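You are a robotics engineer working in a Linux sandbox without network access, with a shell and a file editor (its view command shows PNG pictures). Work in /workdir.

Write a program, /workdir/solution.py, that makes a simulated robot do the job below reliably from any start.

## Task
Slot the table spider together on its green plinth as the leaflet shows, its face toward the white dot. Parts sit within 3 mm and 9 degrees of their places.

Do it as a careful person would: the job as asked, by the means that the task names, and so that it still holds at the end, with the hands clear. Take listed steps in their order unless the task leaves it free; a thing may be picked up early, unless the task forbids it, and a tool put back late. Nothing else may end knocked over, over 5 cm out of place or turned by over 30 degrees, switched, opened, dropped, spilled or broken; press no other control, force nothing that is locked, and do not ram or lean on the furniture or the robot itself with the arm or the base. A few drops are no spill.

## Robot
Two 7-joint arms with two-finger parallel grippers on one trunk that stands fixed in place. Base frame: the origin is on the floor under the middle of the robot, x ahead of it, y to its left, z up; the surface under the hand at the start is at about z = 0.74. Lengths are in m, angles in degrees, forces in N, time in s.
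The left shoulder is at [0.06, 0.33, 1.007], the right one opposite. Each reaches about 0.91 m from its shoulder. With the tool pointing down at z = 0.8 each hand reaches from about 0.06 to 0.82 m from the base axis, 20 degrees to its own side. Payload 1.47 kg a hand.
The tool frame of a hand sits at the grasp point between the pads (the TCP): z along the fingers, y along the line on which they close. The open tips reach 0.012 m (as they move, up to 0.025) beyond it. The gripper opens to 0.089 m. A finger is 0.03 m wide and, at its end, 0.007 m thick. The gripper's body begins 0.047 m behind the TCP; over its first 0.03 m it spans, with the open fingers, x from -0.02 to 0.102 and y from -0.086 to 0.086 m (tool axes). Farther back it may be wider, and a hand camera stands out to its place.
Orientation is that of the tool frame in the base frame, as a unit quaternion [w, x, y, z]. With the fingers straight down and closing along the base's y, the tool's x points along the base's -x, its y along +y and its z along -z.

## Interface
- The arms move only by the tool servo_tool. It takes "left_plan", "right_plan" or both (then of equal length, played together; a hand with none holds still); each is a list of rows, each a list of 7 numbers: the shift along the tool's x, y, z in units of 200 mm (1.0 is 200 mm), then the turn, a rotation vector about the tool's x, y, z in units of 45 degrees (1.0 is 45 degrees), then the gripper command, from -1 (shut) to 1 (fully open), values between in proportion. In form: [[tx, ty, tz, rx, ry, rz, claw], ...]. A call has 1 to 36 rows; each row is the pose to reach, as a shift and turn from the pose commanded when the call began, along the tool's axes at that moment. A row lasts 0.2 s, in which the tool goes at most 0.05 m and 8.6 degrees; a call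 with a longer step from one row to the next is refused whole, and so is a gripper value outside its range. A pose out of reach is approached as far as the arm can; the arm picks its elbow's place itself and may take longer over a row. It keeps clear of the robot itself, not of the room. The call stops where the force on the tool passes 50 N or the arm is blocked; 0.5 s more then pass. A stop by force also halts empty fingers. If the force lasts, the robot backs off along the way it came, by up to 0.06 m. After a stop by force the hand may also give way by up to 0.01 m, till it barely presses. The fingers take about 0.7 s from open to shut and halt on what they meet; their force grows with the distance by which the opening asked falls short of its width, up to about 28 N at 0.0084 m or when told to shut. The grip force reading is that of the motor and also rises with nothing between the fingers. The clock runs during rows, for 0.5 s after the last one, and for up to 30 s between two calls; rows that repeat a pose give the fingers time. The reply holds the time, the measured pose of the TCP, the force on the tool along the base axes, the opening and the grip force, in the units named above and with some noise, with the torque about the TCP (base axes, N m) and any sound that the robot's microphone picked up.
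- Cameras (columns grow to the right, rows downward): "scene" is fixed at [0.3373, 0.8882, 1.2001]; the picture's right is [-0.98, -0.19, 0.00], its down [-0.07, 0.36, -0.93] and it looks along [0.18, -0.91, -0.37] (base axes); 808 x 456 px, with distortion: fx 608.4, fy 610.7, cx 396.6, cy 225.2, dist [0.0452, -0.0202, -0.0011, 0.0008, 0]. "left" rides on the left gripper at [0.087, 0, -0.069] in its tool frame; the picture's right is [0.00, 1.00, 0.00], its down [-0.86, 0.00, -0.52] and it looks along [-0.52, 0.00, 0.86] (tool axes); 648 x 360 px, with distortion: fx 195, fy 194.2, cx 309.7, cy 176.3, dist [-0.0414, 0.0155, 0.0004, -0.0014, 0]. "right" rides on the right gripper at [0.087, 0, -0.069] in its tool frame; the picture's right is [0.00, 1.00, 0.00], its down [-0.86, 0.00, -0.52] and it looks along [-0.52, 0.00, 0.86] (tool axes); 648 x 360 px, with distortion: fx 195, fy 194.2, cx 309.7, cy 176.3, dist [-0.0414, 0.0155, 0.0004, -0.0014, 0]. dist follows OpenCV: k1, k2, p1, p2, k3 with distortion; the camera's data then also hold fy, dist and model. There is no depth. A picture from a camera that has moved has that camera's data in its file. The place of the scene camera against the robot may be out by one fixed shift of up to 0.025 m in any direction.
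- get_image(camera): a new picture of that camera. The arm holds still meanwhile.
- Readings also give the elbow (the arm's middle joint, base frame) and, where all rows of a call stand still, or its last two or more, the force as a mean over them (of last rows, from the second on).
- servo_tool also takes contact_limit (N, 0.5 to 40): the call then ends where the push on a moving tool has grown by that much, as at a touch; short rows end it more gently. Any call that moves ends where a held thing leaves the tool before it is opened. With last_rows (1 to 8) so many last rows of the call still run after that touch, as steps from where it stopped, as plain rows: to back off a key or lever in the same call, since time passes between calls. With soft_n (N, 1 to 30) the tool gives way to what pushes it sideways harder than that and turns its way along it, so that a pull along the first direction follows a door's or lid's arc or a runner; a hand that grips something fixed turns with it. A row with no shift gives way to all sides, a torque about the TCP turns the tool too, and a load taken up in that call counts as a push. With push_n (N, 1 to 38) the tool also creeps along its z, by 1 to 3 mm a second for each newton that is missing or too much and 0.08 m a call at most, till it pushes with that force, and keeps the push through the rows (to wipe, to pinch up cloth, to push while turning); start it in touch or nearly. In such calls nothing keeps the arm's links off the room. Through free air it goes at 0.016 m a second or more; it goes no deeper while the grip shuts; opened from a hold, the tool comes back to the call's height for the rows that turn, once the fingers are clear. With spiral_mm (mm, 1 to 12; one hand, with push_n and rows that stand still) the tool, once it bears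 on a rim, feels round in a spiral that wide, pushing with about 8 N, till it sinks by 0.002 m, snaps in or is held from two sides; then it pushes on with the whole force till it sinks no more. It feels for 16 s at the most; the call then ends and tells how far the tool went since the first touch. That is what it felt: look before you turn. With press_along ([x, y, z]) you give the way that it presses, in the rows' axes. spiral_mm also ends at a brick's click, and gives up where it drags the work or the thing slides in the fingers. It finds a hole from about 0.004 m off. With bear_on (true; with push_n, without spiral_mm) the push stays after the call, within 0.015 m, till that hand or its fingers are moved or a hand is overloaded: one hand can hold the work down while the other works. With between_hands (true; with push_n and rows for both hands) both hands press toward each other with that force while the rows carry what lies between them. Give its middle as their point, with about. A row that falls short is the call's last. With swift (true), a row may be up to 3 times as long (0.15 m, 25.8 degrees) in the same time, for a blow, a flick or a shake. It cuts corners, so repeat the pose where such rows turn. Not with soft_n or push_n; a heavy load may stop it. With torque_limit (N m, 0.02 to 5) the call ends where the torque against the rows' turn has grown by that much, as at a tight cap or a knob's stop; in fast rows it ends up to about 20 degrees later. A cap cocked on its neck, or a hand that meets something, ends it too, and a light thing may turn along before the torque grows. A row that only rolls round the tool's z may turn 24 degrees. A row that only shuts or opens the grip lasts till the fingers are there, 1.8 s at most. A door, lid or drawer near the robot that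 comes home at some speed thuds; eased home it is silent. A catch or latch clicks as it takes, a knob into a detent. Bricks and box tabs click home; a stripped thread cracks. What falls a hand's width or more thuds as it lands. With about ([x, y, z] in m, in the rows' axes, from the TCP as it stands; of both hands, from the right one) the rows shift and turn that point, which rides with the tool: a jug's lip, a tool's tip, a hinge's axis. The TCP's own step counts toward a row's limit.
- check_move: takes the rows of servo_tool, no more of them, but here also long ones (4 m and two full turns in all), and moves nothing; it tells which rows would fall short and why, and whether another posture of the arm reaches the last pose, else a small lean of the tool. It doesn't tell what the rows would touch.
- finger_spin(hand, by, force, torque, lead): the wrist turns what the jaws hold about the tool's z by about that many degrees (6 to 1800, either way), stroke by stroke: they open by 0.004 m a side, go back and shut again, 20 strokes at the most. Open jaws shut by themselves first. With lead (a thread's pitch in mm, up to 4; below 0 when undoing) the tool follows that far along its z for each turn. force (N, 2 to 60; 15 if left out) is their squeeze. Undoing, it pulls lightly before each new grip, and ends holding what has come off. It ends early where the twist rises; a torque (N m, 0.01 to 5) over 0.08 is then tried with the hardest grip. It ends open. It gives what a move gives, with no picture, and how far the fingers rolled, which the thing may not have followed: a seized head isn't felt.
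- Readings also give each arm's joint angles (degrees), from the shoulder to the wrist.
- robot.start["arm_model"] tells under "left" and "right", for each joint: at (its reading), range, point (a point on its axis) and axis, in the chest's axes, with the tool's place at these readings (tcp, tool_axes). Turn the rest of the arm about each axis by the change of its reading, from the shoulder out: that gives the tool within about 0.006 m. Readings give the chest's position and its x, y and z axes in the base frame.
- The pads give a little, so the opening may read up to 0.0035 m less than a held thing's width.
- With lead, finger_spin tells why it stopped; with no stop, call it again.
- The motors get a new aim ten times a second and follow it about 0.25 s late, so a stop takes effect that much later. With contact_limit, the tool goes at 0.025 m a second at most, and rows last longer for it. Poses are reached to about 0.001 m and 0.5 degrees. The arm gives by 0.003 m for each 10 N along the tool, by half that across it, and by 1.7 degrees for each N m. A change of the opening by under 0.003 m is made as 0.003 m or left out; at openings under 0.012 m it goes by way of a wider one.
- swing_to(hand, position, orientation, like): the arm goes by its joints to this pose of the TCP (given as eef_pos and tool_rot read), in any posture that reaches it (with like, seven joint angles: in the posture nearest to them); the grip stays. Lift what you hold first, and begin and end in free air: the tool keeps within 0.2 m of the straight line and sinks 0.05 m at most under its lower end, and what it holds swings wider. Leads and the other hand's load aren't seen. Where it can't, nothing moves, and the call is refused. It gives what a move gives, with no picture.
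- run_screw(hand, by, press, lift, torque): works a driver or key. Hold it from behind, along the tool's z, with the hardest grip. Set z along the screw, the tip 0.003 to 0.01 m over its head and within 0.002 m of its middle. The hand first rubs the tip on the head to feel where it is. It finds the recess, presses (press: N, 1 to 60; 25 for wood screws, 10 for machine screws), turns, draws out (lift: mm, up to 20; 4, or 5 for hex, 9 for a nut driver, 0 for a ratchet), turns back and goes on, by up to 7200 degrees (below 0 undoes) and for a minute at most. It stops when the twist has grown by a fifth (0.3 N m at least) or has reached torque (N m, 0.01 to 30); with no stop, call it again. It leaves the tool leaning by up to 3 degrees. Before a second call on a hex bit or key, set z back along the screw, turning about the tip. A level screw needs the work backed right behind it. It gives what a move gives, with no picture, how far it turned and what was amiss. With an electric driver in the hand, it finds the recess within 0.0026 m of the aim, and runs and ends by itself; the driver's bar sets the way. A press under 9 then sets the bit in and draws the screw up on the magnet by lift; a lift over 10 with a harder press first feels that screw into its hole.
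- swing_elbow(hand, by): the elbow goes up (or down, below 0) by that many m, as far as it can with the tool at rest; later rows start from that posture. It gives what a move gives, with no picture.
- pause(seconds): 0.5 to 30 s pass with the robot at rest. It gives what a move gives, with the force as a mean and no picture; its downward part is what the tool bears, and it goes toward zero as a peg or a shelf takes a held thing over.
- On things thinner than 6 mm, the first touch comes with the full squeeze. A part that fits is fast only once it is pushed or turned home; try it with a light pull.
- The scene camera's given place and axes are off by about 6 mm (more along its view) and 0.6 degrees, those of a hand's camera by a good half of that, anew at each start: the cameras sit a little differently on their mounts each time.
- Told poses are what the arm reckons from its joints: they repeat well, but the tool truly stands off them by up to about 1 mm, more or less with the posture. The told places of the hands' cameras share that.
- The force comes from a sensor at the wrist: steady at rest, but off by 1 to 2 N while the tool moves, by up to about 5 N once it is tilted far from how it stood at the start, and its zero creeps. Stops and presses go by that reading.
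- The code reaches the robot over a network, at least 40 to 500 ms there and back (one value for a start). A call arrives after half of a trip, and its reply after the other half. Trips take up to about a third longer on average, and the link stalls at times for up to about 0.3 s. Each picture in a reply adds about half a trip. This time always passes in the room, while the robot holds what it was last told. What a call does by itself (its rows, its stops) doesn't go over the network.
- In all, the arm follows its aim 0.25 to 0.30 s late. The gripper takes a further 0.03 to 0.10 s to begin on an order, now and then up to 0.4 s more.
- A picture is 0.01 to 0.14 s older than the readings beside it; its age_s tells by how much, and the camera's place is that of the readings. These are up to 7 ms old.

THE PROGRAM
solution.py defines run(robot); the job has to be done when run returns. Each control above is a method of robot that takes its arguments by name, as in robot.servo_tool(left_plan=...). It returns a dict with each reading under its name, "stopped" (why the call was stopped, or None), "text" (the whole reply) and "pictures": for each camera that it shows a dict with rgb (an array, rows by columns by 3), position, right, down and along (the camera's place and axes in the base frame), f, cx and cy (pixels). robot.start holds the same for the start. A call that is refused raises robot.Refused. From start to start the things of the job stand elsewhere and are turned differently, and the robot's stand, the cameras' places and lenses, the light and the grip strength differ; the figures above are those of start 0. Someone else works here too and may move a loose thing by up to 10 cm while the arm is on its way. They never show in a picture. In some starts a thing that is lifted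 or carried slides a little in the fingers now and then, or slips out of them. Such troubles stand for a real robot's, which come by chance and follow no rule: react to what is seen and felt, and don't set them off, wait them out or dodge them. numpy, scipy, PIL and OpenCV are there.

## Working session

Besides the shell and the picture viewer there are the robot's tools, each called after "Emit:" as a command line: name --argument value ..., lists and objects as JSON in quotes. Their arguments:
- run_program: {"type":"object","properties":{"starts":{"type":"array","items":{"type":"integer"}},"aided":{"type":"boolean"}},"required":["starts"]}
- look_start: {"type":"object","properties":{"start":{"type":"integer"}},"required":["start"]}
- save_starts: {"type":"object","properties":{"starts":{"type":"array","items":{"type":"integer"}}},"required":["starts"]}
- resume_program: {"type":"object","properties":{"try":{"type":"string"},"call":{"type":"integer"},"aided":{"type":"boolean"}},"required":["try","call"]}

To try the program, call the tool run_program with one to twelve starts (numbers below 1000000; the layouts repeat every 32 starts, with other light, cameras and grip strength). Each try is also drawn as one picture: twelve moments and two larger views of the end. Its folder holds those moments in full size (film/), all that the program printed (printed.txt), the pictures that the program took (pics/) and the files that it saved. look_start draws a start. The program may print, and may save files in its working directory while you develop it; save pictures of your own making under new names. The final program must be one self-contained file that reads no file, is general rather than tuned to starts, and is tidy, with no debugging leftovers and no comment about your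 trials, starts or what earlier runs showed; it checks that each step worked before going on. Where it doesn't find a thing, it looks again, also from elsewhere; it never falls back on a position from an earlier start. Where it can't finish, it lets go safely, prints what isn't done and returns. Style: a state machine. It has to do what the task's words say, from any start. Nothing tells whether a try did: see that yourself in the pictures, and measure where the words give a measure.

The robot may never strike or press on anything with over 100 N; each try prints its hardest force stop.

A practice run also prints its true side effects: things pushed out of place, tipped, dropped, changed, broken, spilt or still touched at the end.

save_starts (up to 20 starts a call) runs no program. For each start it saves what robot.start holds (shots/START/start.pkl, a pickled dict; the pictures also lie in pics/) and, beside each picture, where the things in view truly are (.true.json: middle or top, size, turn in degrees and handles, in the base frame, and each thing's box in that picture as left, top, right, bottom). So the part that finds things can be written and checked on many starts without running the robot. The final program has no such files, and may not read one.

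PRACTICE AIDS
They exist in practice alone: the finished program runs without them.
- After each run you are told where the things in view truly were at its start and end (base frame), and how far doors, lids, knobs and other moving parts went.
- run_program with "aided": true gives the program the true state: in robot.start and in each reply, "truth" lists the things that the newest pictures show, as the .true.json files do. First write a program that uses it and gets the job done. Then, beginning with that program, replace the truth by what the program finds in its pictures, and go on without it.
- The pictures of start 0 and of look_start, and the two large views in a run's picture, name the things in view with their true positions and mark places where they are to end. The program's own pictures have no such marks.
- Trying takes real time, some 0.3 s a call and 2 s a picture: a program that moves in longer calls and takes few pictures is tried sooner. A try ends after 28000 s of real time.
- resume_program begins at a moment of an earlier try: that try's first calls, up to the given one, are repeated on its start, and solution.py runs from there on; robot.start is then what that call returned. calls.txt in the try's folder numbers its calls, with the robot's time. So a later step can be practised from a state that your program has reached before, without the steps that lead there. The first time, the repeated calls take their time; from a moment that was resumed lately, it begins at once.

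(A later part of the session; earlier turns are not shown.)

```bash
cd /workdir && cat src/p4_arms.py src/p6_bench.py
```

```text
# ---------------------------------------------------------------------------------------------
# Moving
# ---------------------------------------------------------------------------------------------
HANDS = ("left", "right")
SIDE = {"left": 1.0, "right": -1.0}
OTHER = {"left": "right", "right": "left"}
SHOULDER = {hand: np.array([0.06, 0.33 * SIDE[hand], 1.007]) for hand in HANDS}
WRIST = np.array([0, 0, -0.247])      # in the tool frame
LONGEST_STRETCH = 0.638
FULL_GAP = 0.0888
POINTING_DOWN = frame(axes=np.diag([-1.0, 1.0, -1.0]))
HAND_BALLS = np.array([(0, 0, 0.005, 0.025), (0, 0.025, -0.045, 0.035), (0, -0.025, -0.045, 0.035), (0, 0.02, -0.09, 0.045),
                       (0, -0.02, -0.09, 0.045), (0, 0, -0.14, 0.06), (0, 0, -0.2, 0.06), (0, 0, -0.27, 0.06),
                       (0.087, 0, -0.069, 0.028), (0.06, 0, -0.105, 0.028)])


class Trouble(Exception):
    """A step did not work out."""


def tool_pose(position, yaw, lean=0.0, roll=0.0):
    """Fingers down and the camera looking toward yaw; a lean lays the hand over that way."""
    return frame(position) @ turn("z", yaw) @ turn("y", lean) @ turn("x", roll) @ POINTING_DOWN


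TALLEST = TABLE_Z + 0.125             # the top of anything on the boards
EMPTY_HEIGHT = TALLEST + 0.045        # the height of the TCP at which an empty hand clears everything
REST = {hand: tool_pose((0.40, 0.37 * SIDE[hand], 1.0), 45 * SIDE[hand]) for hand in HANDS}
REST_JOINTS = [-6, -26, 0, 137, 0, 69, -142]


def stretch(hand, pose):
    """How far the arm has to stretch from the shoulder to its wrist joint."""
    wrist = apply(pose, WRIST) - SHOULDER[hand]
    axial = wrist @ pose[:3, 2]
    return np.hypot(axial, norm(wrist - axial * pose[:3, 2]) - 0.076)


def winding(hand, pose, near=180.0):
    """How far the last joint is turned, from 0 at one of its stops to 360 at the other."""
    return near + wrap(SIDE[hand] * (heading(-pose[:3, 0]) - heading(apply(pose, WRIST) - SHOULDER[hand])) - near)


def reaches(hand, pose):
    return stretch(hand, pose) <= LONGEST_STRETCH and 18 < winding(hand, pose) < 335


def within_reach(hand, pose):
    """The pose, drawn toward the shoulder as far as is needed."""
    for _ in range(150):
        if stretch(hand, pose) <= LONGEST_STRETCH:
            break
        pose = moved(pose, 2 * MM * unit((SHOULDER[hand] - apply(pose, WRIST)) * (1, 1, 0)))
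    return pose


def coordinates(hand, pose, near=180.0):
    """The arguments of tool_pose, with the yaw counted so that no path crosses the wrist's stop."""
    _, lean, roll = Rotation.from_matrix((pose @ POINTING_DOWN)[:3, :3]).as_euler("ZYX", degrees=True)
    yaw = heading(apply(pose, WRIST) - SHOULDER[hand]) + SIDE[hand] * winding(hand, pose, near)
    return np.r_[pose[:3, 3], yaw, lean, roll]


def arm_balls(hand, pose):
    """Balls (middle and radius) that cover the hand and the forearm."""
    wrist = apply(pose, WRIST)
    back = unit(SHOULDER[hand] + 0.1 * UP - wrist)
    forearm = [(*(wrist + back * length), 0.09) for length in (0.08, 0.15, 0.22, 0.29, 0.36)]
    return np.vstack([np.c_[apply(pose, HAND_BALLS[:, :3]), HAND_BALLS[:, 3]], forearm])


def clearance(balls, others):
    return (norm(balls[:, None, :3] - others[:, :3], axis=2) - balls[:, 3:] - others[:, 3]).min()


class Arms:
    """Both arms: keeps the commanded poses, the newest readings and the cameras' offsets."""

    def __init__(self, robot):
        self.robot, self.reading = robot, robot.start
        self.aim = self.poses()
        self.opening = self.gaps()
        self.mount = {hand: Thing(None, np.eye(4)) for hand in HANDS}

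    def pose(self, hand):
        quaternion = np.roll(self.reading[f"{hand}_tool_rot"], -1)
        return frame(self.reading[f"{hand}_eef_pos"], Rotation.from_quat(quaternion).as_matrix())

    def poses(self):
        return {hand: self.pose(hand) for hand in HANDS}

    def gaps(self):
        return {hand: self.reading[f"{hand}_finger_gap"] for hand in HANDS}

    def joints(self, hand):
        return self.reading[f"{hand}_joint angles"]

    def view(self, hand, picture):
        return View(picture, hand, self.mount[hand], self.poses(), self.gaps())

    def look(self, *hands):
        views = [self.view(hand, self.robot.get_image(camera=hand)["pictures"][hand]) for hand in hands]
        for view in views:
            view.tools.update({other.hand: other.tools[other.hand] for other in views})
        return views

    def play(self, hand, poses, **options):
        """Run one row for each pose. Returns why the call was stopped, or None."""
        start, claw = self.aim[hand], np.clip(2 * self.opening[hand] / FULL_GAP - 1, -1, 1)
        rows = [[*(to_step(inv(start) @ pose) / np.repeat([0.2, 45.0], 3)).tolist(), float(claw)] for pose in poses]
        self.reading = self.robot.servo_tool(**{f"{hand}_plan": rows}, **options)
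        stopped, reached = self.reading["stopped"], self.pose(hand)
        self.aim[hand] = tidy(poses[-1])
        miss = to_step(inv(poses[-1]) @ reached)
        if stopped or norm(miss[:3]) > 2.5 * MM or norm(miss[3:]) > 1:
            self.aim[hand] = reached
        if norm(miss[:3]) > 6 * MM or norm(miss[3:]) > 3:
            return stopped or "it fell short"
        return stopped

    def move(self, hand, *goals, step=0.035, settle=1, **options):
        """Go straight from goal to goal, at most step a row. Returns why it stopped, or None."""
        poses, last = [], self.aim[hand]
        for goal in goals:
            change = to_step(inv(last) @ goal)
            count = int(max(norm(change[:3]) / step, norm(change[3:]) / 8.0) + 0.999)
            poses += [last @ from_step(change * (i + 1) / count) for i in range(count)]
            last = goal
        poses += [last] * (settle or not poses)
        for i in range(0, len(poses), 36):
            stopped = self.play(hand, poses[i:i + 36], **options)
            if stopped:
                return stopped
        return None

    def go(self, hand, *goals, **options):
        """A move through free air, which has to arrive."""
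        stopped = self.move(hand, *goals, **options)
        if stopped and not self.reading["stopped"] and norm((goals[-1] - self.aim[hand])[:3, 3]) < 0.015:
            stopped = self.move(hand, goals[-1], **options)
        if stopped:
            raise Trouble(f"the {hand} hand did not arrive: {stopped}")

    def feel(self, hand, goal, limit, step=0.004):
        """A slow move that ends at a touch. Returns how far short of the goal it ended."""
        stopped = self.move(hand, goal, step=step, settle=0, contact_limit=limit)
        return norm((goal - self.aim[hand])[:3, 3]) if stopped else 0.0

    def travel(self, hand, goal, height=EMPTY_HEIGHT, step=0.035):
        """Rise till the TCP is at least at this height, cross over and come down on the goal."""
        start = coordinates(hand, self.aim[hand], self.joints(hand)[6] + 180)
        end = coordinates(hand, goal)
        start[2], end[2] = max(start[2], height), max(end[2], height)
        count = int(max(norm((end - start)[:3]) / (0.97 * step), norm((end - start)[3:]) / 7.5)) + 2
        path = [within_reach(hand, tool_pose(c[:3], *c[3:])) for c in np.linspace(start, end, count)]
        self.go(hand, *path, goal, step=step)

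    def rest(self, hand):
        """Go out of the way, and set the elbow back on top, far from the shoulder's stops."""
        if abs(self.joints(hand)[0]) > 165:
            self.reading = self.robot.swing_elbow(hand=hand, by=-0.08)
        if np.abs(self.aim[hand] - REST[hand]).max() > 0.02:
            self.travel(hand, REST[hand])
        if abs(self.joints(hand)[2]) > 10:
            quaternion = np.roll(Rotation.from_matrix(REST[hand][:3, :3]).as_quat(), 1)
            self.reading = self.robot.swing_to(hand=hand, position=REST[hand][:3, 3].tolist(),
                                               orientation=quaternion.tolist(), like=REST_JOINTS)
            self.aim[hand] = self.pose(hand)

    def take_turn(self, hand):
        """Clear the way for this hand, and undo a twisted posture of its arm."""
        self.rest(OTHER[hand])
        if abs(self.joints(hand)[2]) > 40:
            self.rest(hand)

    def grip(self, hand, opening):
        self.opening[hand] = opening
        self.play(hand, [self.aim[hand]] * 3)

    def holds(self, hand, width):
        """Whether the fingers have halted on something of this width; the pads give a little."""
        return max(width - 4 * MM, 2 * MM) < self.gaps()[hand] < width + 2 * MM

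    def grab(self, hand, width):
        self.grip(hand, 0.0)
        return self.holds(hand, width)

    def withdraw(self, hand):
        """Let go of whatever is between the fingers, back out and go to rest."""
        if self.opening[hand] == 0 and self.gaps()[hand] > 1 * MM:
            self.grip(hand, self.gaps()[hand] + (4 if self.holds(hand, THICK) else 10) * MM)
        if self.aim[hand][2, 3] < EMPTY_HEIGHT or self.opening[hand] > 0:
            self.move(hand, self.aim[hand] @ shift(z=-0.035 * (np.abs(self.aim[hand] - REST[hand]).max() > 0.02)), step=0.012)
        self.rest(hand)


# ---------------------------------------------------------------------------------------------
# What is where
# ---------------------------------------------------------------------------------------------
STEPS = [(SPINE, 0)] + LEAFLET
BOARD_SPREAD = spread(4, 4, 1, 0.3, 0.3, 1.5)


def pooled(result):
    """The share of all the fitted outlines that has an edge."""
    return sum(share * count for share, count in result.values()) / max(sum(count for _, count in result.values()), 30)


def sits_at(part, seat, within=2.3 * MM):
    """Whether a part's pose is, within what the task allows, the given one."""
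    miss = to_step(inv(seat @ frame(part.shape.middle)) @ part.pose @ frame(part.shape.middle))
    return norm(miss[:3]) < within and norm(miss[3:]) < 6


class Bench:
    """The boards and the parts. A part is borne by a rack, a hand or the plinth, or else it is loose."""

    def __init__(self):
        self.plinth = Thing(PLINTH, np.eye(4))
        self.racks = [Thing(shape, np.eye(4)) for shape in (DISC_RACK, LEG_RACK)]
        self.boards = [self.plinth] + self.racks
        self.parts = [Thing(plate, pose, rack) for rack in self.racks for plate, pose in rack.shape.slots]
        self.lost = set(self.boards)
        self.dragged = {board: np.zeros(3) for board in self.boards}
        self.seated = []

    def group(self, board):
        return [board] + [part for part in self.parts if part.bearer is board]

    def scene(self, *but):
        """The things whose places are known."""
        return [thing for thing in self.boards + self.parts if not {thing, thing.bearer} & self.lost and thing not in but]

    def waiting(self, plate):
        return [part for part in self.parts if part.shape is plate and part not in self.seated]

    def rank(self, part):
        """Which of two like parts goes first: a loose one, or else the one that makes room for the hand."""
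        if part.bearer is None:
            return 0, norm((part.pose - self.plinth.pose @ self.next_seat())[:3, 3])
        return 1, part.place()[0, 3] * (-1 if part.shape is SHORT else 1)

    def next_seat(self):
        return seat_of(*STEPS[len(self.seated)])

    def hand_for(self, position):
        return "left" if position[1] > self.plinth.pose[1, 3] else "right"

    def find(self, board, views, roughly_known):
        """Search the views for a board whose place is unknown."""
        held = [part for part in self.parts if part.bearer in HANDS]
        group, guesses, last = self.group(board), [], board.pose
        for pose, score in find_boards(views, board.shape, 1 if board is self.plinth else 3, held):
            for angle in range(0, 360, 90 if board is self.plinth else 180):
                board.pose = pose @ turn("z", angle)
                if board is self.plinth:
                    evidence = dot_brightness(views, board.pose, group[1:])
                elif group[1:]:
                    evidence = np.mean([colour_share(views, part, group)[0] for part in group[1:]])
                else:
                    evidence = float(norm(to_step(inv(last) @ board.pose) / np.repeat([0.15, 60], 3)) < 1)
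                if score > 0.35 and evidence > 0.3:
                    guesses.append((evidence * score, board.pose))
        for _, board.pose in sorted(guesses, key=lambda guess: -guess[0])[:2]:
            slacks = {view.slack: spread(3, 3, 8, 0.5, 0.5, 0.5) for view in roughly_known}
            result = fit(views, group, {board: spread(6, 6, 0.5, 0.2, 0.2, 3), **slacks}, group + held, WIDE_SEARCH)
            if pooled(result) > 0.5:
                self.lost.discard(board)
                return
        board.pose = last

    def track(self, board, views):
        """Fit a board and what stands on it to new views; it is lost if it is no longer there."""
        before = board.pose
        result = fit(views, self.group(board), {board: BOARD_SPREAD}, self.scene())
        if max(result[board][0] * (result[board][1] > 80), pooled(result)) < 0.6:
            board.pose = before
            self.lost.add(board)
            raise Trouble(f"the {board.shape.name} is not where it was")
        return result

    def find_part(self, part, views, spot):
        """Search the views for a loose part near a spot. Returns the share of its outline that is borne out."""
        others, seat = self.scene(part), self.plinth.pose @ self.next_seat()
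        found = find_loose(views, part.shape, spot, self.boards, [thing for thing in others if thing not in self.boards])
        guesses = [part.pose]
        for pose, score in found:
            middles = np.array([apply(guess, part.shape.middle) for guess in guesses[1:]]).reshape(-1, 3)
            if score > 0.15 and len(guesses) < 6 and (norm(middles - apply(pose, part.shape.middle), axis=1) > 5 * MM * len(middles)).all():
                guesses.append(pose)
        guesses.append(seat)
        _, share, part.pose = max((settle(views, part, guess, others) for guess in guesses),
                                  key=lambda outcome: outcome[0] + 0.1 * (norm((outcome[2] - seat)[:3, 3]) < 5 * MM))
        return share

    def plinth_pull(self, placer=None):
        """The shift of the plinth that brings the remaining notches within easy reach.

        A placer is the hand that is to put in the next part, if that is not the one on its rack's side.
        """
        home = {plate: self.hand_for(rack.pose[:3, 3]) for rack in self.racks for plate, _ in rack.shape.slots}
        jobs = [(home[plate], plate, seat_of(plate, notch)) for plate, notch in STEPS[len(self.seated):]]
        if placer:
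            jobs[0] = (placer, *jobs[0][1:])
        nearest = min(rack.pose[0, 3] - self.dragged[rack][0] for rack in self.racks) - 0.06

        def cost(pull):
            pose = moved(self.plinth.pose, pull)
            reserve = moved(pose, (0.006 * (norm(pull) > 0), 0, 0))
            plans = [plan_transfer(hand, plate, reserve @ seat, reserve @ seat) for hand, plate, seat in jobs]
            total = max(plan.cost if plan else 1000 for plan in plans)
            if norm(pull):
                squeeze = max(0.008 - min(board_gap(self.plinth, pose, rack) for rack in self.racks), 0)
                total += (1 if len(self.seated) == 1 else 100) + 20 * norm(pull) + 200 * max(nearest - pose[0, 3], 0) + 2000 * squeeze
            return total

        pulls = [np.array([-back, side, 0]) for back in np.arange(0, max(self.plinth.pose[0, 3] - nearest + 0.06, 0.01), 0.015)
                 for side in (0, -0.02, 0.02)]
        return pulls[0] if cost(pulls[0]) < 2 else min(pulls, key=cost)
```

```bash
cd /workdir && cat src/p5_plan.py dev/dbg.py dev/f.sh dev/sm.sh dev/lib.py
```

```text
# ---------------------------------------------------------------------------------------------
# Planning grips, and where the free hand watches from
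# ---------------------------------------------------------------------------------------------
@dataclass
class Plan:
    """Which hand takes a part, the tool's pose on that part, and whether it goes in turned round."""
    hand: str
    grasp: np.ndarray
    flip: np.ndarray
    cost: float


def grasp_of(plate, lean=0.0, offset=0.0):
    """The tool's pose in the frame of the plate that it holds."""
    return shift(offset, 0, plate.grip_height) @ turn("y", lean) @ shift(z=finger_reach(THICK)) @ POINTING_DOWN


def grasps_of(plate):
    """The plate's grasps, each with a cost; the plain ones come first."""
    if plate is SPINE:
        ways = [(lean, offset) for lean in (0, -10, 10, -18, 20, 30) for offset in (0, -20, 20, -35, 35)]
    else:
        ways = [(lean, -4 * (lean > 25)) for lean in (0, 8, 16, 24, 32)]
    return sorted((((lean / 8) ** 2 + (offset / 20) ** 2, grasp_of(plate, lean, offset * MM)) for lean, offset in ways),
                  key=lambda way: way[0])


def seat_of(plate, notch):
    """The plate's final pose on the plinth."""
    if plate is SPINE:
        return shift(z=-TAB_DEPTH)
    return shift(notch * MM, 0, NOTCH_FLOOR - plate.slot_top) @ turn("z", 90)


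def carrying_height(plate):
    """The height of the TCP at which the held plate clears everything."""
    return TALLEST + 0.012 + plate.grip_height + finger_reach(THICK)


def lifted(pose, height):
    return moved(pose, UP * max(height - pose[2, 3], 0))


def plan_transfer(hand, plate, source, target, allowed=lambda tool: True):
    """The cheapest way for this hand to take the plate from one pose to the other, or None."""
    plans = []
    for cost, grasp in grasps_of(plate):
        if plans and cost > plans[0].cost:
            break
        for first in FLIPS:
            pick = source @ first @ grasp
            if not (reaches(hand, pick) and reaches(hand, moved(pick, 0.025 * UP))):
                continue
            for second in [first] if plate is SPINE else FLIPS:
                place = target @ second @ grasp
                if reaches(hand, place) and reaches(hand, moved(place, 0.07 * UP)) and allowed(pick):
                    swing = abs(coordinates(hand, pick)[3] - coordinates(hand, place)[3])
                    awkward = 0.3 * (place[1, 0] * SIDE[hand] < 0)
                    plans.append(Plan(hand, first @ grasp, second @ first, cost + swing / 400 + awkward))
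        plans.sort(key=lambda plan: plan.cost)
    return plans[0] if plans else None


def board_gap(board, pose, other):
    """The room between a board at this pose and another one."""
    return other.shape.beyond(apply(inv(other.pose) @ pose, board.shape.points)).min()


def plan_watch(arms, hand, part, tool, others):
    """Poses from which this hand's camera sees a part in the other hand, the best first."""
    worker, place = OTHER[hand], tool @ part.pose
    spot = apply(place, (0, 0, part.shape.mouth + 0.01))
    marks = apply(place, part.shape.points[::3])
    taken = np.vstack([arm_balls(worker, moved(tool, rise * UP)) for rise in (-0.06, 0, 0.03)] + [np.insert(marks, 3, 0, axis=1)])
    candidates = []
    for bearing, distance, aside, lean in product(range(0, 360, 15), (0.17, 0.21, 0.26), (-60, -35, 35, 60), (0, 25)):
        facing = abs(place[:3, 1] @ turn("z", bearing)[:3, 0])
        eye = apply(frame(spot) @ turn("z", bearing), (-distance, 0, 0.5 * distance))
        pose = tool_pose((0, 0, 0), bearing + aside, lean)
        pose = lifted(moved(pose, eye - apply(pose, CAMERA_IN_TOOL[:3, 3])), TALLEST + 0.05)
        camera = pose @ CAMERA_IN_TOOL
        local = apply(inv(camera), spot)
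        if facing > 0.25 and local[2] > 0.8 * abs(local[0]) + 0.01 and local[2] > 1.5 * abs(local[1]) and reaches(hand, pose):
            size = (unit(camera[:3, 3] - spot) @ place[:3, 1]) ** 2 / norm(local)
            behind = max(pose[0, 3], camera[0, 3]) - spot[0]
            if behind < 0.1 and clearance(arm_balls(hand, pose), taken) > 0.035:
                candidates.append((size * (1 - 0.004 * lean), pose))
    candidates.sort(key=lambda candidate: -candidate[0])

    def worth(candidate):
        size, pose = candidate
        camera = pose @ CAMERA_IN_TOOL
        picture = dict(zip(("right", "down", "along", "position"), camera[:3].T), rgb=np.zeros((360, 648, 3)), f=195, cx=310, cy=176)
        view = View(picture, hand, arms.mount[hand], {worker: tool}, {hand: 0.0, worker: THICK})
        seen = view.sees(marks, others)
        return size * (seen.mean() + seen[norm(marks - spot, axis=1) < 0.015].mean()) ** 2

    return [pose for _, pose in sorted(candidates[:50], key=worth, reverse=True)]


# ---------------------------------------------------------------------------------------------
# Planning how to get a fallen part back into a hand
# ---------------------------------------------------------------------------------------------
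FINGER_HALF = 15.5 * MM
PLAY = 12 * MM                # by which the fingers stand wider than what they are to take
CAMERA_AND_WRIST = np.array([((0.06, -0.024, -0.11), (0.104, 0.024, -0.048)), ((-0.055, -0.07, -0.3), (0.075, 0.07, -0.105))])


@dataclass
class Pinch:
    """A grip on a plate: the hand, the tool's pose on the plate and the width between the pads."""
    hand: str
    grasp: np.ndarray
    width: float
    play: float = PLAY


def tilt(pose):
    """How far a tool is from pointing down."""
    return float(np.degrees(np.arccos(np.clip(-pose[2, 2], -1, 1))))


def hand_solids(gap):
    return np.vstack([hand_boxes(gap), CAMERA_AND_WRIST])


def hand_points(gap):
    grid = np.array(list(product(np.linspace(0, 1, 7), np.linspace(0, 1, 3), np.linspace(0, 1, 7))))
    return np.vstack([low + grid * (high - low) for low, high in hand_solids(gap)])


def hand_room(tool, gap, points):
    """How near the nearest of the points comes to the hand."""
    local, solids = apply(inv(tool), points)[:, None], hand_solids(gap)
    return np.maximum(solids[:, 0] - local, local - solids[:, 1]).max(2).min(initial=0.05)


def approach(tool):
    """The poses by which a hand comes to a grip."""
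    back = tool @ shift(z=-0.03)
    return [moved(back, 0.05 * UP), moved(back, 0.025 * UP), back, tool @ shift(z=-0.015), tool]


class Clutter:
    """What a hand has to keep clear of near the table."""

    def __init__(self, things):
        self.boards = [thing for thing in things if isinstance(thing.shape, Board)]
        self.points = np.vstack([np.zeros((1, 3))] + [apply(thing.place(), np.vstack([thing.shape.points[::3], thing.shape.inside[::8]]))
                                                    for thing in things if thing not in self.boards])

    def room(self, hand, tool, gap):
        """The least room on the way to this pose; below zero if the hand cannot get there."""
        if tilt(tool) > 50 or not (reaches(hand, tool) and reaches(hand, approach(tool)[1])):
            return -1.0
        hull = apply(tool, hand_points(gap))
        over_ground = (hull[:, 2] - ground_height(hull, self.boards)).min() + 3 * MM
        near = self.points[norm(self.points - tool[:3, 3], axis=1) < 0.2]
        return over_ground if over_ground < 0 else min(hand_room(pose, gap, near) for pose in approach(tool)) - THICK / 2

    def free_spots(self):
        """Places on the racks where a part can be laid down, the roomiest first."""
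        spots = np.vstack([apply(board.pose, [(x, y, 0) for x in np.arange(-0.08, 0.081, 0.02) for y in np.arange(-0.09, 0.07, 0.02)])
                           for board in self.boards if board.shape is not PLINTH])
        room = np.minimum(norm(spots[:, None, :2] - self.points[:, :2], axis=2).min(1), 0.1)
        return spots[np.argsort(0.02 * np.abs(spots[:, 1]) - room)]


def edge_pinches(plate, pose):
    """Grasps (cost, tool's pose on the plate, width) on two opposite edges of a plate, from its upper face."""
    inward, grasps = np.array([0, -1.0 if pose[2, 1] > 0 else 1.0, 0]), []
    for point, way, normal in zip(plate.points[::3], plate.ways[::3], plate.normals[::3]):
        along, across = ((plate.points - point) @ np.array([way, -normal]).T).T
        width = across[(np.abs(along) < 1 * MM) & (across > 2 * MM)].min(initial=1)
        strip = across[(np.abs(along) < FINGER_HALF + 2 * MM) & (across > -0.02) & (across < width + 0.02)]
        if 6 * MM < width < FULL_GAP - PLAY and np.ptp(strip) < width + 1.6 * MM:
            site = frame(point - normal * width / 2 + inward * THICK / 2, np.array([np.cross(normal, inward), normal, inward]).T)
            for pitch in 0, -15, 15, -30, 30:
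                corner = shift(x=-3 * MM * np.sign(pitch)) @ turn("y", pitch) @ shift(x=FINGER_HALF * np.sign(pitch))
                grasps.append(((pitch / 15) ** 2, site @ corner @ shift(z=-finger_reach(width)), width))
    return grasps


def face_pinches(plate):
    """Grasps on the two faces of a plate, from any side."""
    return [(1.0, frame(point - 10 * MM * normal, np.array([np.cross(across, -normal), across, -normal]).T) @ shift(z=-finger_reach(THICK)), THICK)
            for point, normal in zip(plate.points[::6], plate.normals[::6]) for across in np.array([(0, 1, 0), (0, -1, 0)])
            if plate.hides(point[None] - 6 * MM * normal + (0, 0.01, 0), point - 6 * MM * normal - (0, 0.01, 0), -1 * MM)[0]]


def roomy_pinches(part, grasps, clutter, random):
    """Those of the grasps that a hand can get to, the best first."""
    ranked = []
    for hand, (cost, grasp, width) in product(HANDS, grasps):
        tool = part.pose @ grasp
        room = clutter.room(hand, tool, width + PLAY)
        if room > 0 and (width > THICK or hand_room(grasp, width + PLAY, part.shape.points) > 2 * MM):
            leverage = norm(apply(grasp, (0, 0, finger_reach(width))) - part.shape.middle)
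            ranked.append((cost + (tilt(tool) / 30) ** 2 + 0.012 / (room + 0.002) + 10 * leverage + random.random(), Pinch(hand, grasp, width)))
    return [pinch for _, pinch in sorted(ranked, key=lambda entry: entry[0])]


def plan_handover(pinch, plate, middle, target):
    """The pose in which to hold out a plate that is pinched by its edges, and the other hand's plan, if any."""
    giver, taker = pinch.hand, OTHER[pinch.hand]
    facing = FLIPS[int(pinch.grasp[1, 2] * SIDE[giver] > 0)]
    hull = np.vstack([apply(pinch.grasp, hand_points(gap)) for gap in (pinch.width, pinch.width + PLAY)])

    def easy(hand, tool):
        return tilt(tool) < 63 and reaches(hand, tool) and 50 < winding(hand, tool) < 310

    for swivel, slope in product((0, -30, 30), (45, 30, 60)):
        pose = frame(middle) @ turn("z", swivel) @ turn("x", slope * SIDE[giver]) @ facing @ shift(z=-plate.grip_height)
        if easy(giver, pose @ pinch.grasp):
            plan = plan_transfer(taker, plate, pose, target, lambda tool: easy(taker, tool) and min(
                hand_room(inv(pose) @ tool @ shift(z=-back), THICK + 1.5 * PLAY, hull) for back in (0, 0.02, 0.04)) > 1.5 * MM)
            if plan:
                return pose, plan
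    return None, None




# ======================= development wrapper =======================
import pickle,time,traceback,sys
np.set_printoptions(precision=2,suppress=True,linewidth=200)
LOG=[]
JL=open('joints.txt','w'); _print=print; _LF=open('log.txt','w')
def print(*a,**k):
    k.pop('file',None); _print(*a,file=_LF,**k); _LF.flush()
def ps(T):
    e=Rotation.from_matrix(T[:3,:3]).as_euler('xyz',degrees=True); return f"[{T[0,3]*1000:.1f} {T[1,3]*1000:.1f} {T[2,3]*1000:.1f} | {e[0]:.1f} {e[1]:.1f} {e[2]:.1f}]"
class Spy:
    def __init__(s,r): s.r=r; s.start=r.start; s.Refused=r.Refused; s.last=r.start; s.truth=r.start.get('truth'); s.n=0; s.known={}
    def __getattr__(s,k):
        f=getattr(s.r,k)
        def g(**a):
            o=f(**a); s.n+=1
            if 'left_eef_pos' in o: s.last=o
            if o.get('stopped') or 'sound' in o.get('text','') or 'heard' in o.get('text',''):
                h='left' if 'left_plan' in a else 'right'
                print('      #',s.n,k,h,np.array(o[h+'_eef_pos'])*1000,o[h+'_force'],o[h+'_finger_gap'],(o.get('stopped') or '')[:110],[l for l in o['text'].split('\n') if 'sound' in l or 'heard' in l or 'since' in l])
            if k in('servo_tool','swing_to','swing_elbow'):
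                JL.write(f"{s.n} {k} {[x for x in a if x!='hand']} L {o['left_joint angles']} {o['left_eef_pos']} R {o['right_joint angles']} {o['right_eef_pos']} {[l for l in o['text'].split(chr(10)) if not l.startswith(('left_','right_','clock','chest'))]}\n"); JL.flush()
            if k=='get_image': s.truth=o.get('truth'); s.known.update({(t[0],round(t[1][0],2),round(t[1][1],2)):t for t in s.tr('')})
            return o
        return g
    def tr(s,*names):
        return [(t['name'],t['centre'],t.get('yaw'),t.get('tilt')) for t in s.truth or [] if any(n in t['name'] for n in names) and 'centre' in t]
_fit=fit
def fit(views,things,free,scene=(),reaches=(6,4,3,2,1.5)):
    before={t:t.pose for t in free}
    r=_fit(views,things,free,scene,reaches)
    who=sys._getframe(1).f_code.co_name
    ch=' '.join(f"{t.shape.name if t.shape else 'cam'}{ps(inv(before[t])@t.pose)}" for t in free if t.shape or len(free)<5 or t in JOB.arms.mount.values())
    low=' '.join(f"{t.shape.name[:5]}:{a:.2f}/{n}" for t,(a,n) in r.items() if a<0.7 or t in free)
    if (len(free)>1 or who not in('calibrate','look_together')) and not (who=='settle' and reaches[0]==5): print(f"      fit#{SPY.n} {who} {'+'.join(v.hand[0] for v in views)} {pooled(r):.2f} {low} {ch}")
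    return r
_view=Arms.view
def view(self,hand,picture):
    v=_view(self,hand,picture)
    J=JOB.bench
    idx={t:i for i,t in enumerate(J.boards+J.parts)}
    LOG.append(dict(n=SPY.n,hand=hand,picture={k:x for k,x in picture.items()},mount=self.mount[hand].pose,tools=self.poses(),gaps=self.gaps(),truth=SPY.truth,
        things=[(t.shape.name,t.pose,idx.get(t.bearer,t.bearer)) for t in J.boards+J.parts]))
    return v
Arms.view=view
def _wrap(name):
    f=getattr(Job,name)
    def g(self,*a):
        t0=time.process_time()
        print(f"{name} n={SPY.n} t={SPY.last['clock']}",self.part.shape.name if self.part and name!='choose' else '',(self.pull[0].shape.name,self.pull[1]) if name=='drag' else '',
              f"{self.plan.hand} cost {self.plan.cost:.1f}" if name=='pick' else '',
              (ps(self.part.pose),[t for t in SPY.known.values() if norm(np.subtract(t[1],apply(self.part.pose,self.part.shape.middle)))<0.012]) if name=='retrieve' else '',
              f"{self.pinch.hand} w{self.pinch.width*1000:.1f} play {self.pinch.play*1000:.0f} {ps(self.pinch.grasp)} tilt {tilt(self.part.pose@self.pinch.grasp):.0f} then {self.onward.__name__}" if name=='pick_up' else '',
              f"gap {self.arms.gaps()[self.pinch.hand]}" if name=='hand_over' else '')
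        if name=='search': SPY.known={}
        return f(self,*a)
    g.__name__=name; setattr(Job,name,g)
for _n in STATES if 'STATES' in globals() else 'survey calibrate choose drag pick carry align seat release verify recover finish search retrieve pick_up hand_over lay_down put_back review'.split(): _wrap(_n)
def run(robot):
    global SPY,JOB
    SPY=Spy(robot); JOB=Job(SPY)
    try: JOB.run()
    except Exception: print(traceback.format_exc()); _print(traceback.format_exc()[-600:])
    finally:
        for l in LOG: l['picture']['rgb']=cv2.imencode('.jpg',l['picture']['rgb'],[1,98,cv2.IMWRITE_JPEG_SAMPLING_FACTOR,cv2.IMWRITE_JPEG_SAMPLING_FACTOR_444])[1]
        pickle.dump(LOG,open('views.pkl','wb'))
        _print('TROUBLES',JOB.troubles,'seated',len(JOB.bench.seated))
        print('TROUBLES',JOB.troubles,'seated',len(JOB.bench.seated),'cpu',round(time.process_time()),'mounts',[ps(m.pose) for m in JOB.arms.mount.values()])
f () 
{ 
    awk -v a="$2" -v b="$3" '{ if (match($0,/(n=|fit#|# )[0-9]+/)) { s=substr($0,RSTART,RLENGTH); gsub(/[^0-9]/,"",s); n=s+0 } } n>=a && n<=b' runs/$1/log.txt | grep -vE "^(recover|calibrate|choose|carry n|align n)|follow_slide|fit_afresh" | sed -E 's/stopped in row ([0-9]+) \(.*\): /row \1 /; s/the force on the tool changed by as much as was asked; the commanded pose now.*\[\]//; s/  +/ /g; s/plint:[0-9./]* //; s/cam\[[^]]*\]//' | cut -c1-170
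}
#!/bin/bash
# sm.sh N [lines per run]
for d in $(ls -d /workdir/runs/$(printf %03d $1)_*); do echo "== $(basename $d)"; grep -v '^      ' $d/log.txt | grep -E '^[a-z_]+: |Traceback|Error|^drag|TROUBLES|Not in|^DROP|^retrieve|^pick_up|^nudge' | grep -v 'forced drop' | sed -E "s/; the commanded pose.*//; s/ t=[0-9.]*//; s/  */ /g; s/ mounts.*//; s/the (left|right) hand did not arrive: stopped in row ([0-9]+) \(.*\): the held thing left the tool/SLIP \1 row \2/; s/, \[\('[a-z ]*',/ true/; s/array//; s/ \[[-0-9. ]*\|[-0-9. ]*\] tilt/ tilt/" | cut -c1-150 | awk -v m=${2:-14} '{k=$1" "$2" "$3" "$4" "$5; if(k==last){n++} else {if(n>0&&c<m)print "   (x" n+1 ")"; n=0; if(c++<m||$1=="TROUBLES")print}; last=k}'; done
import glob,pickle,sys,json
for _f in sorted(glob.glob('/workdir/src/p*.py')): exec(compile(open(_f).read(),_f,'exec'))
np.set_printoptions(precision=4,suppress=True,linewidth=170)
SHAPES={s.name:s for s in (SPINE,SMALL,MEDIUM,LARGE,FACE,SHORT,LONG,PLINTH,DISC_RACK,LEG_RACK)}
def reading_tools(r):
    return ({h:frame(r[h+'_eef_pos'],Rotation.from_quat(np.roll(r[h+'_tool_rot'],-1)).as_matrix()) for h in ('left','right')},{h:r[h+'_finger_gap'] for h in ('left','right')})
class Run:
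    def __init__(s,k):
        a,b=str(k).split(':'); s.dir=f'/workdir/runs/{int(a):03d}_start{b}'; s.L={l['n']:l for l in pickle.load(open(s.dir+'/views.pkl','rb'))}
    def views(s,*ns):
        V=[]
        for n in ns:
            l=s.L[n]; p=dict(l['picture']); p['rgb']=cv2.imdecode(p['rgb'],1)
            V.append(View(p,l['hand'],Thing(None,l['mount']),l['tools'],l['gaps']))
        if len({v.hand for v in V})==len(V)==2:
            for v in V: v.tools.update({o.hand:o.tools[o.hand] for o in V})
        return V
    def things(s,n):
        T=[Thing(SHAPES[a],b) for a,b,c in s.L[n]['things']]
        for t,(a,b,c) in zip(T,s.L[n]['things']): t.bearer=T[c] if isinstance(c,int) else c
        return T
    def truth(s,n): return [(t['name'],t.get('centre'),t.get('yaw'),t.get('tilt')) for t in s.L[n]['truth'] or []]
def draw(view,things,scene=(),scale=3,reach=2,around=None,size=110,marks=True):
    im=cv2.resize(view.image[:,:,::-1].clip(0,255).astype(np.uint8),None,fx=scale,fy=scale,interpolation=cv2.INTER_CUBIC)
    for t in things if marks else []:
        m=match_edges(view,t,scene,reach)
        if not len(m.points): continue
        px=view.project(apply(view.place_of(t),m.points)); ms=m.misses()
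        for p,w,e in zip(px,m.weights,ms):
            c=(0,0,255) if w==0 else (0,255,255) if abs(e)>0.8 else (255,255,0)
            cv2.circle(im,tuple(np.round(((p+0.5)*scale-0.5)*4).astype(int)),3,c,-1,cv2.LINE_AA,2)
    if around is not None:
        c=view.project(apply(view.place_of(around),np.array([[0,0,getattr(around.shape,'height',0)/2]])))[0]
        im=cv2.getRectSubPix(im,(size*scale,size*scale),tuple((c*scale).round().astype(float)))
    return np.ascontiguousarray(im[::-1,::-1])
def tile(ims,cols,out='/workdir/dev/a.png'):
    h=max(i.shape[0] for i in ims); w=max(i.shape[1] for i in ims); rows=-(-len(ims)//cols)
    M=np.zeros((rows*h,cols*w,3),np.uint8)
    for k,i in enumerate(ims): M[k//cols*h:k//cols*h+i.shape[0],k%cols*w:k%cols*w+i.shape[1]]=i
    cv2.imwrite(out,M)
def ps(T): 
    e=Rotation.from_matrix(T[:3,:3]).as_euler('xyz',degrees=True); return f"[{T[0,3]*1000:.2f} {T[1,3]*1000:.2f} {T[2,3]*1000:.2f} | {e[0]:.2f} {e[1]:.2f} {e[2]:.2f}]"
```

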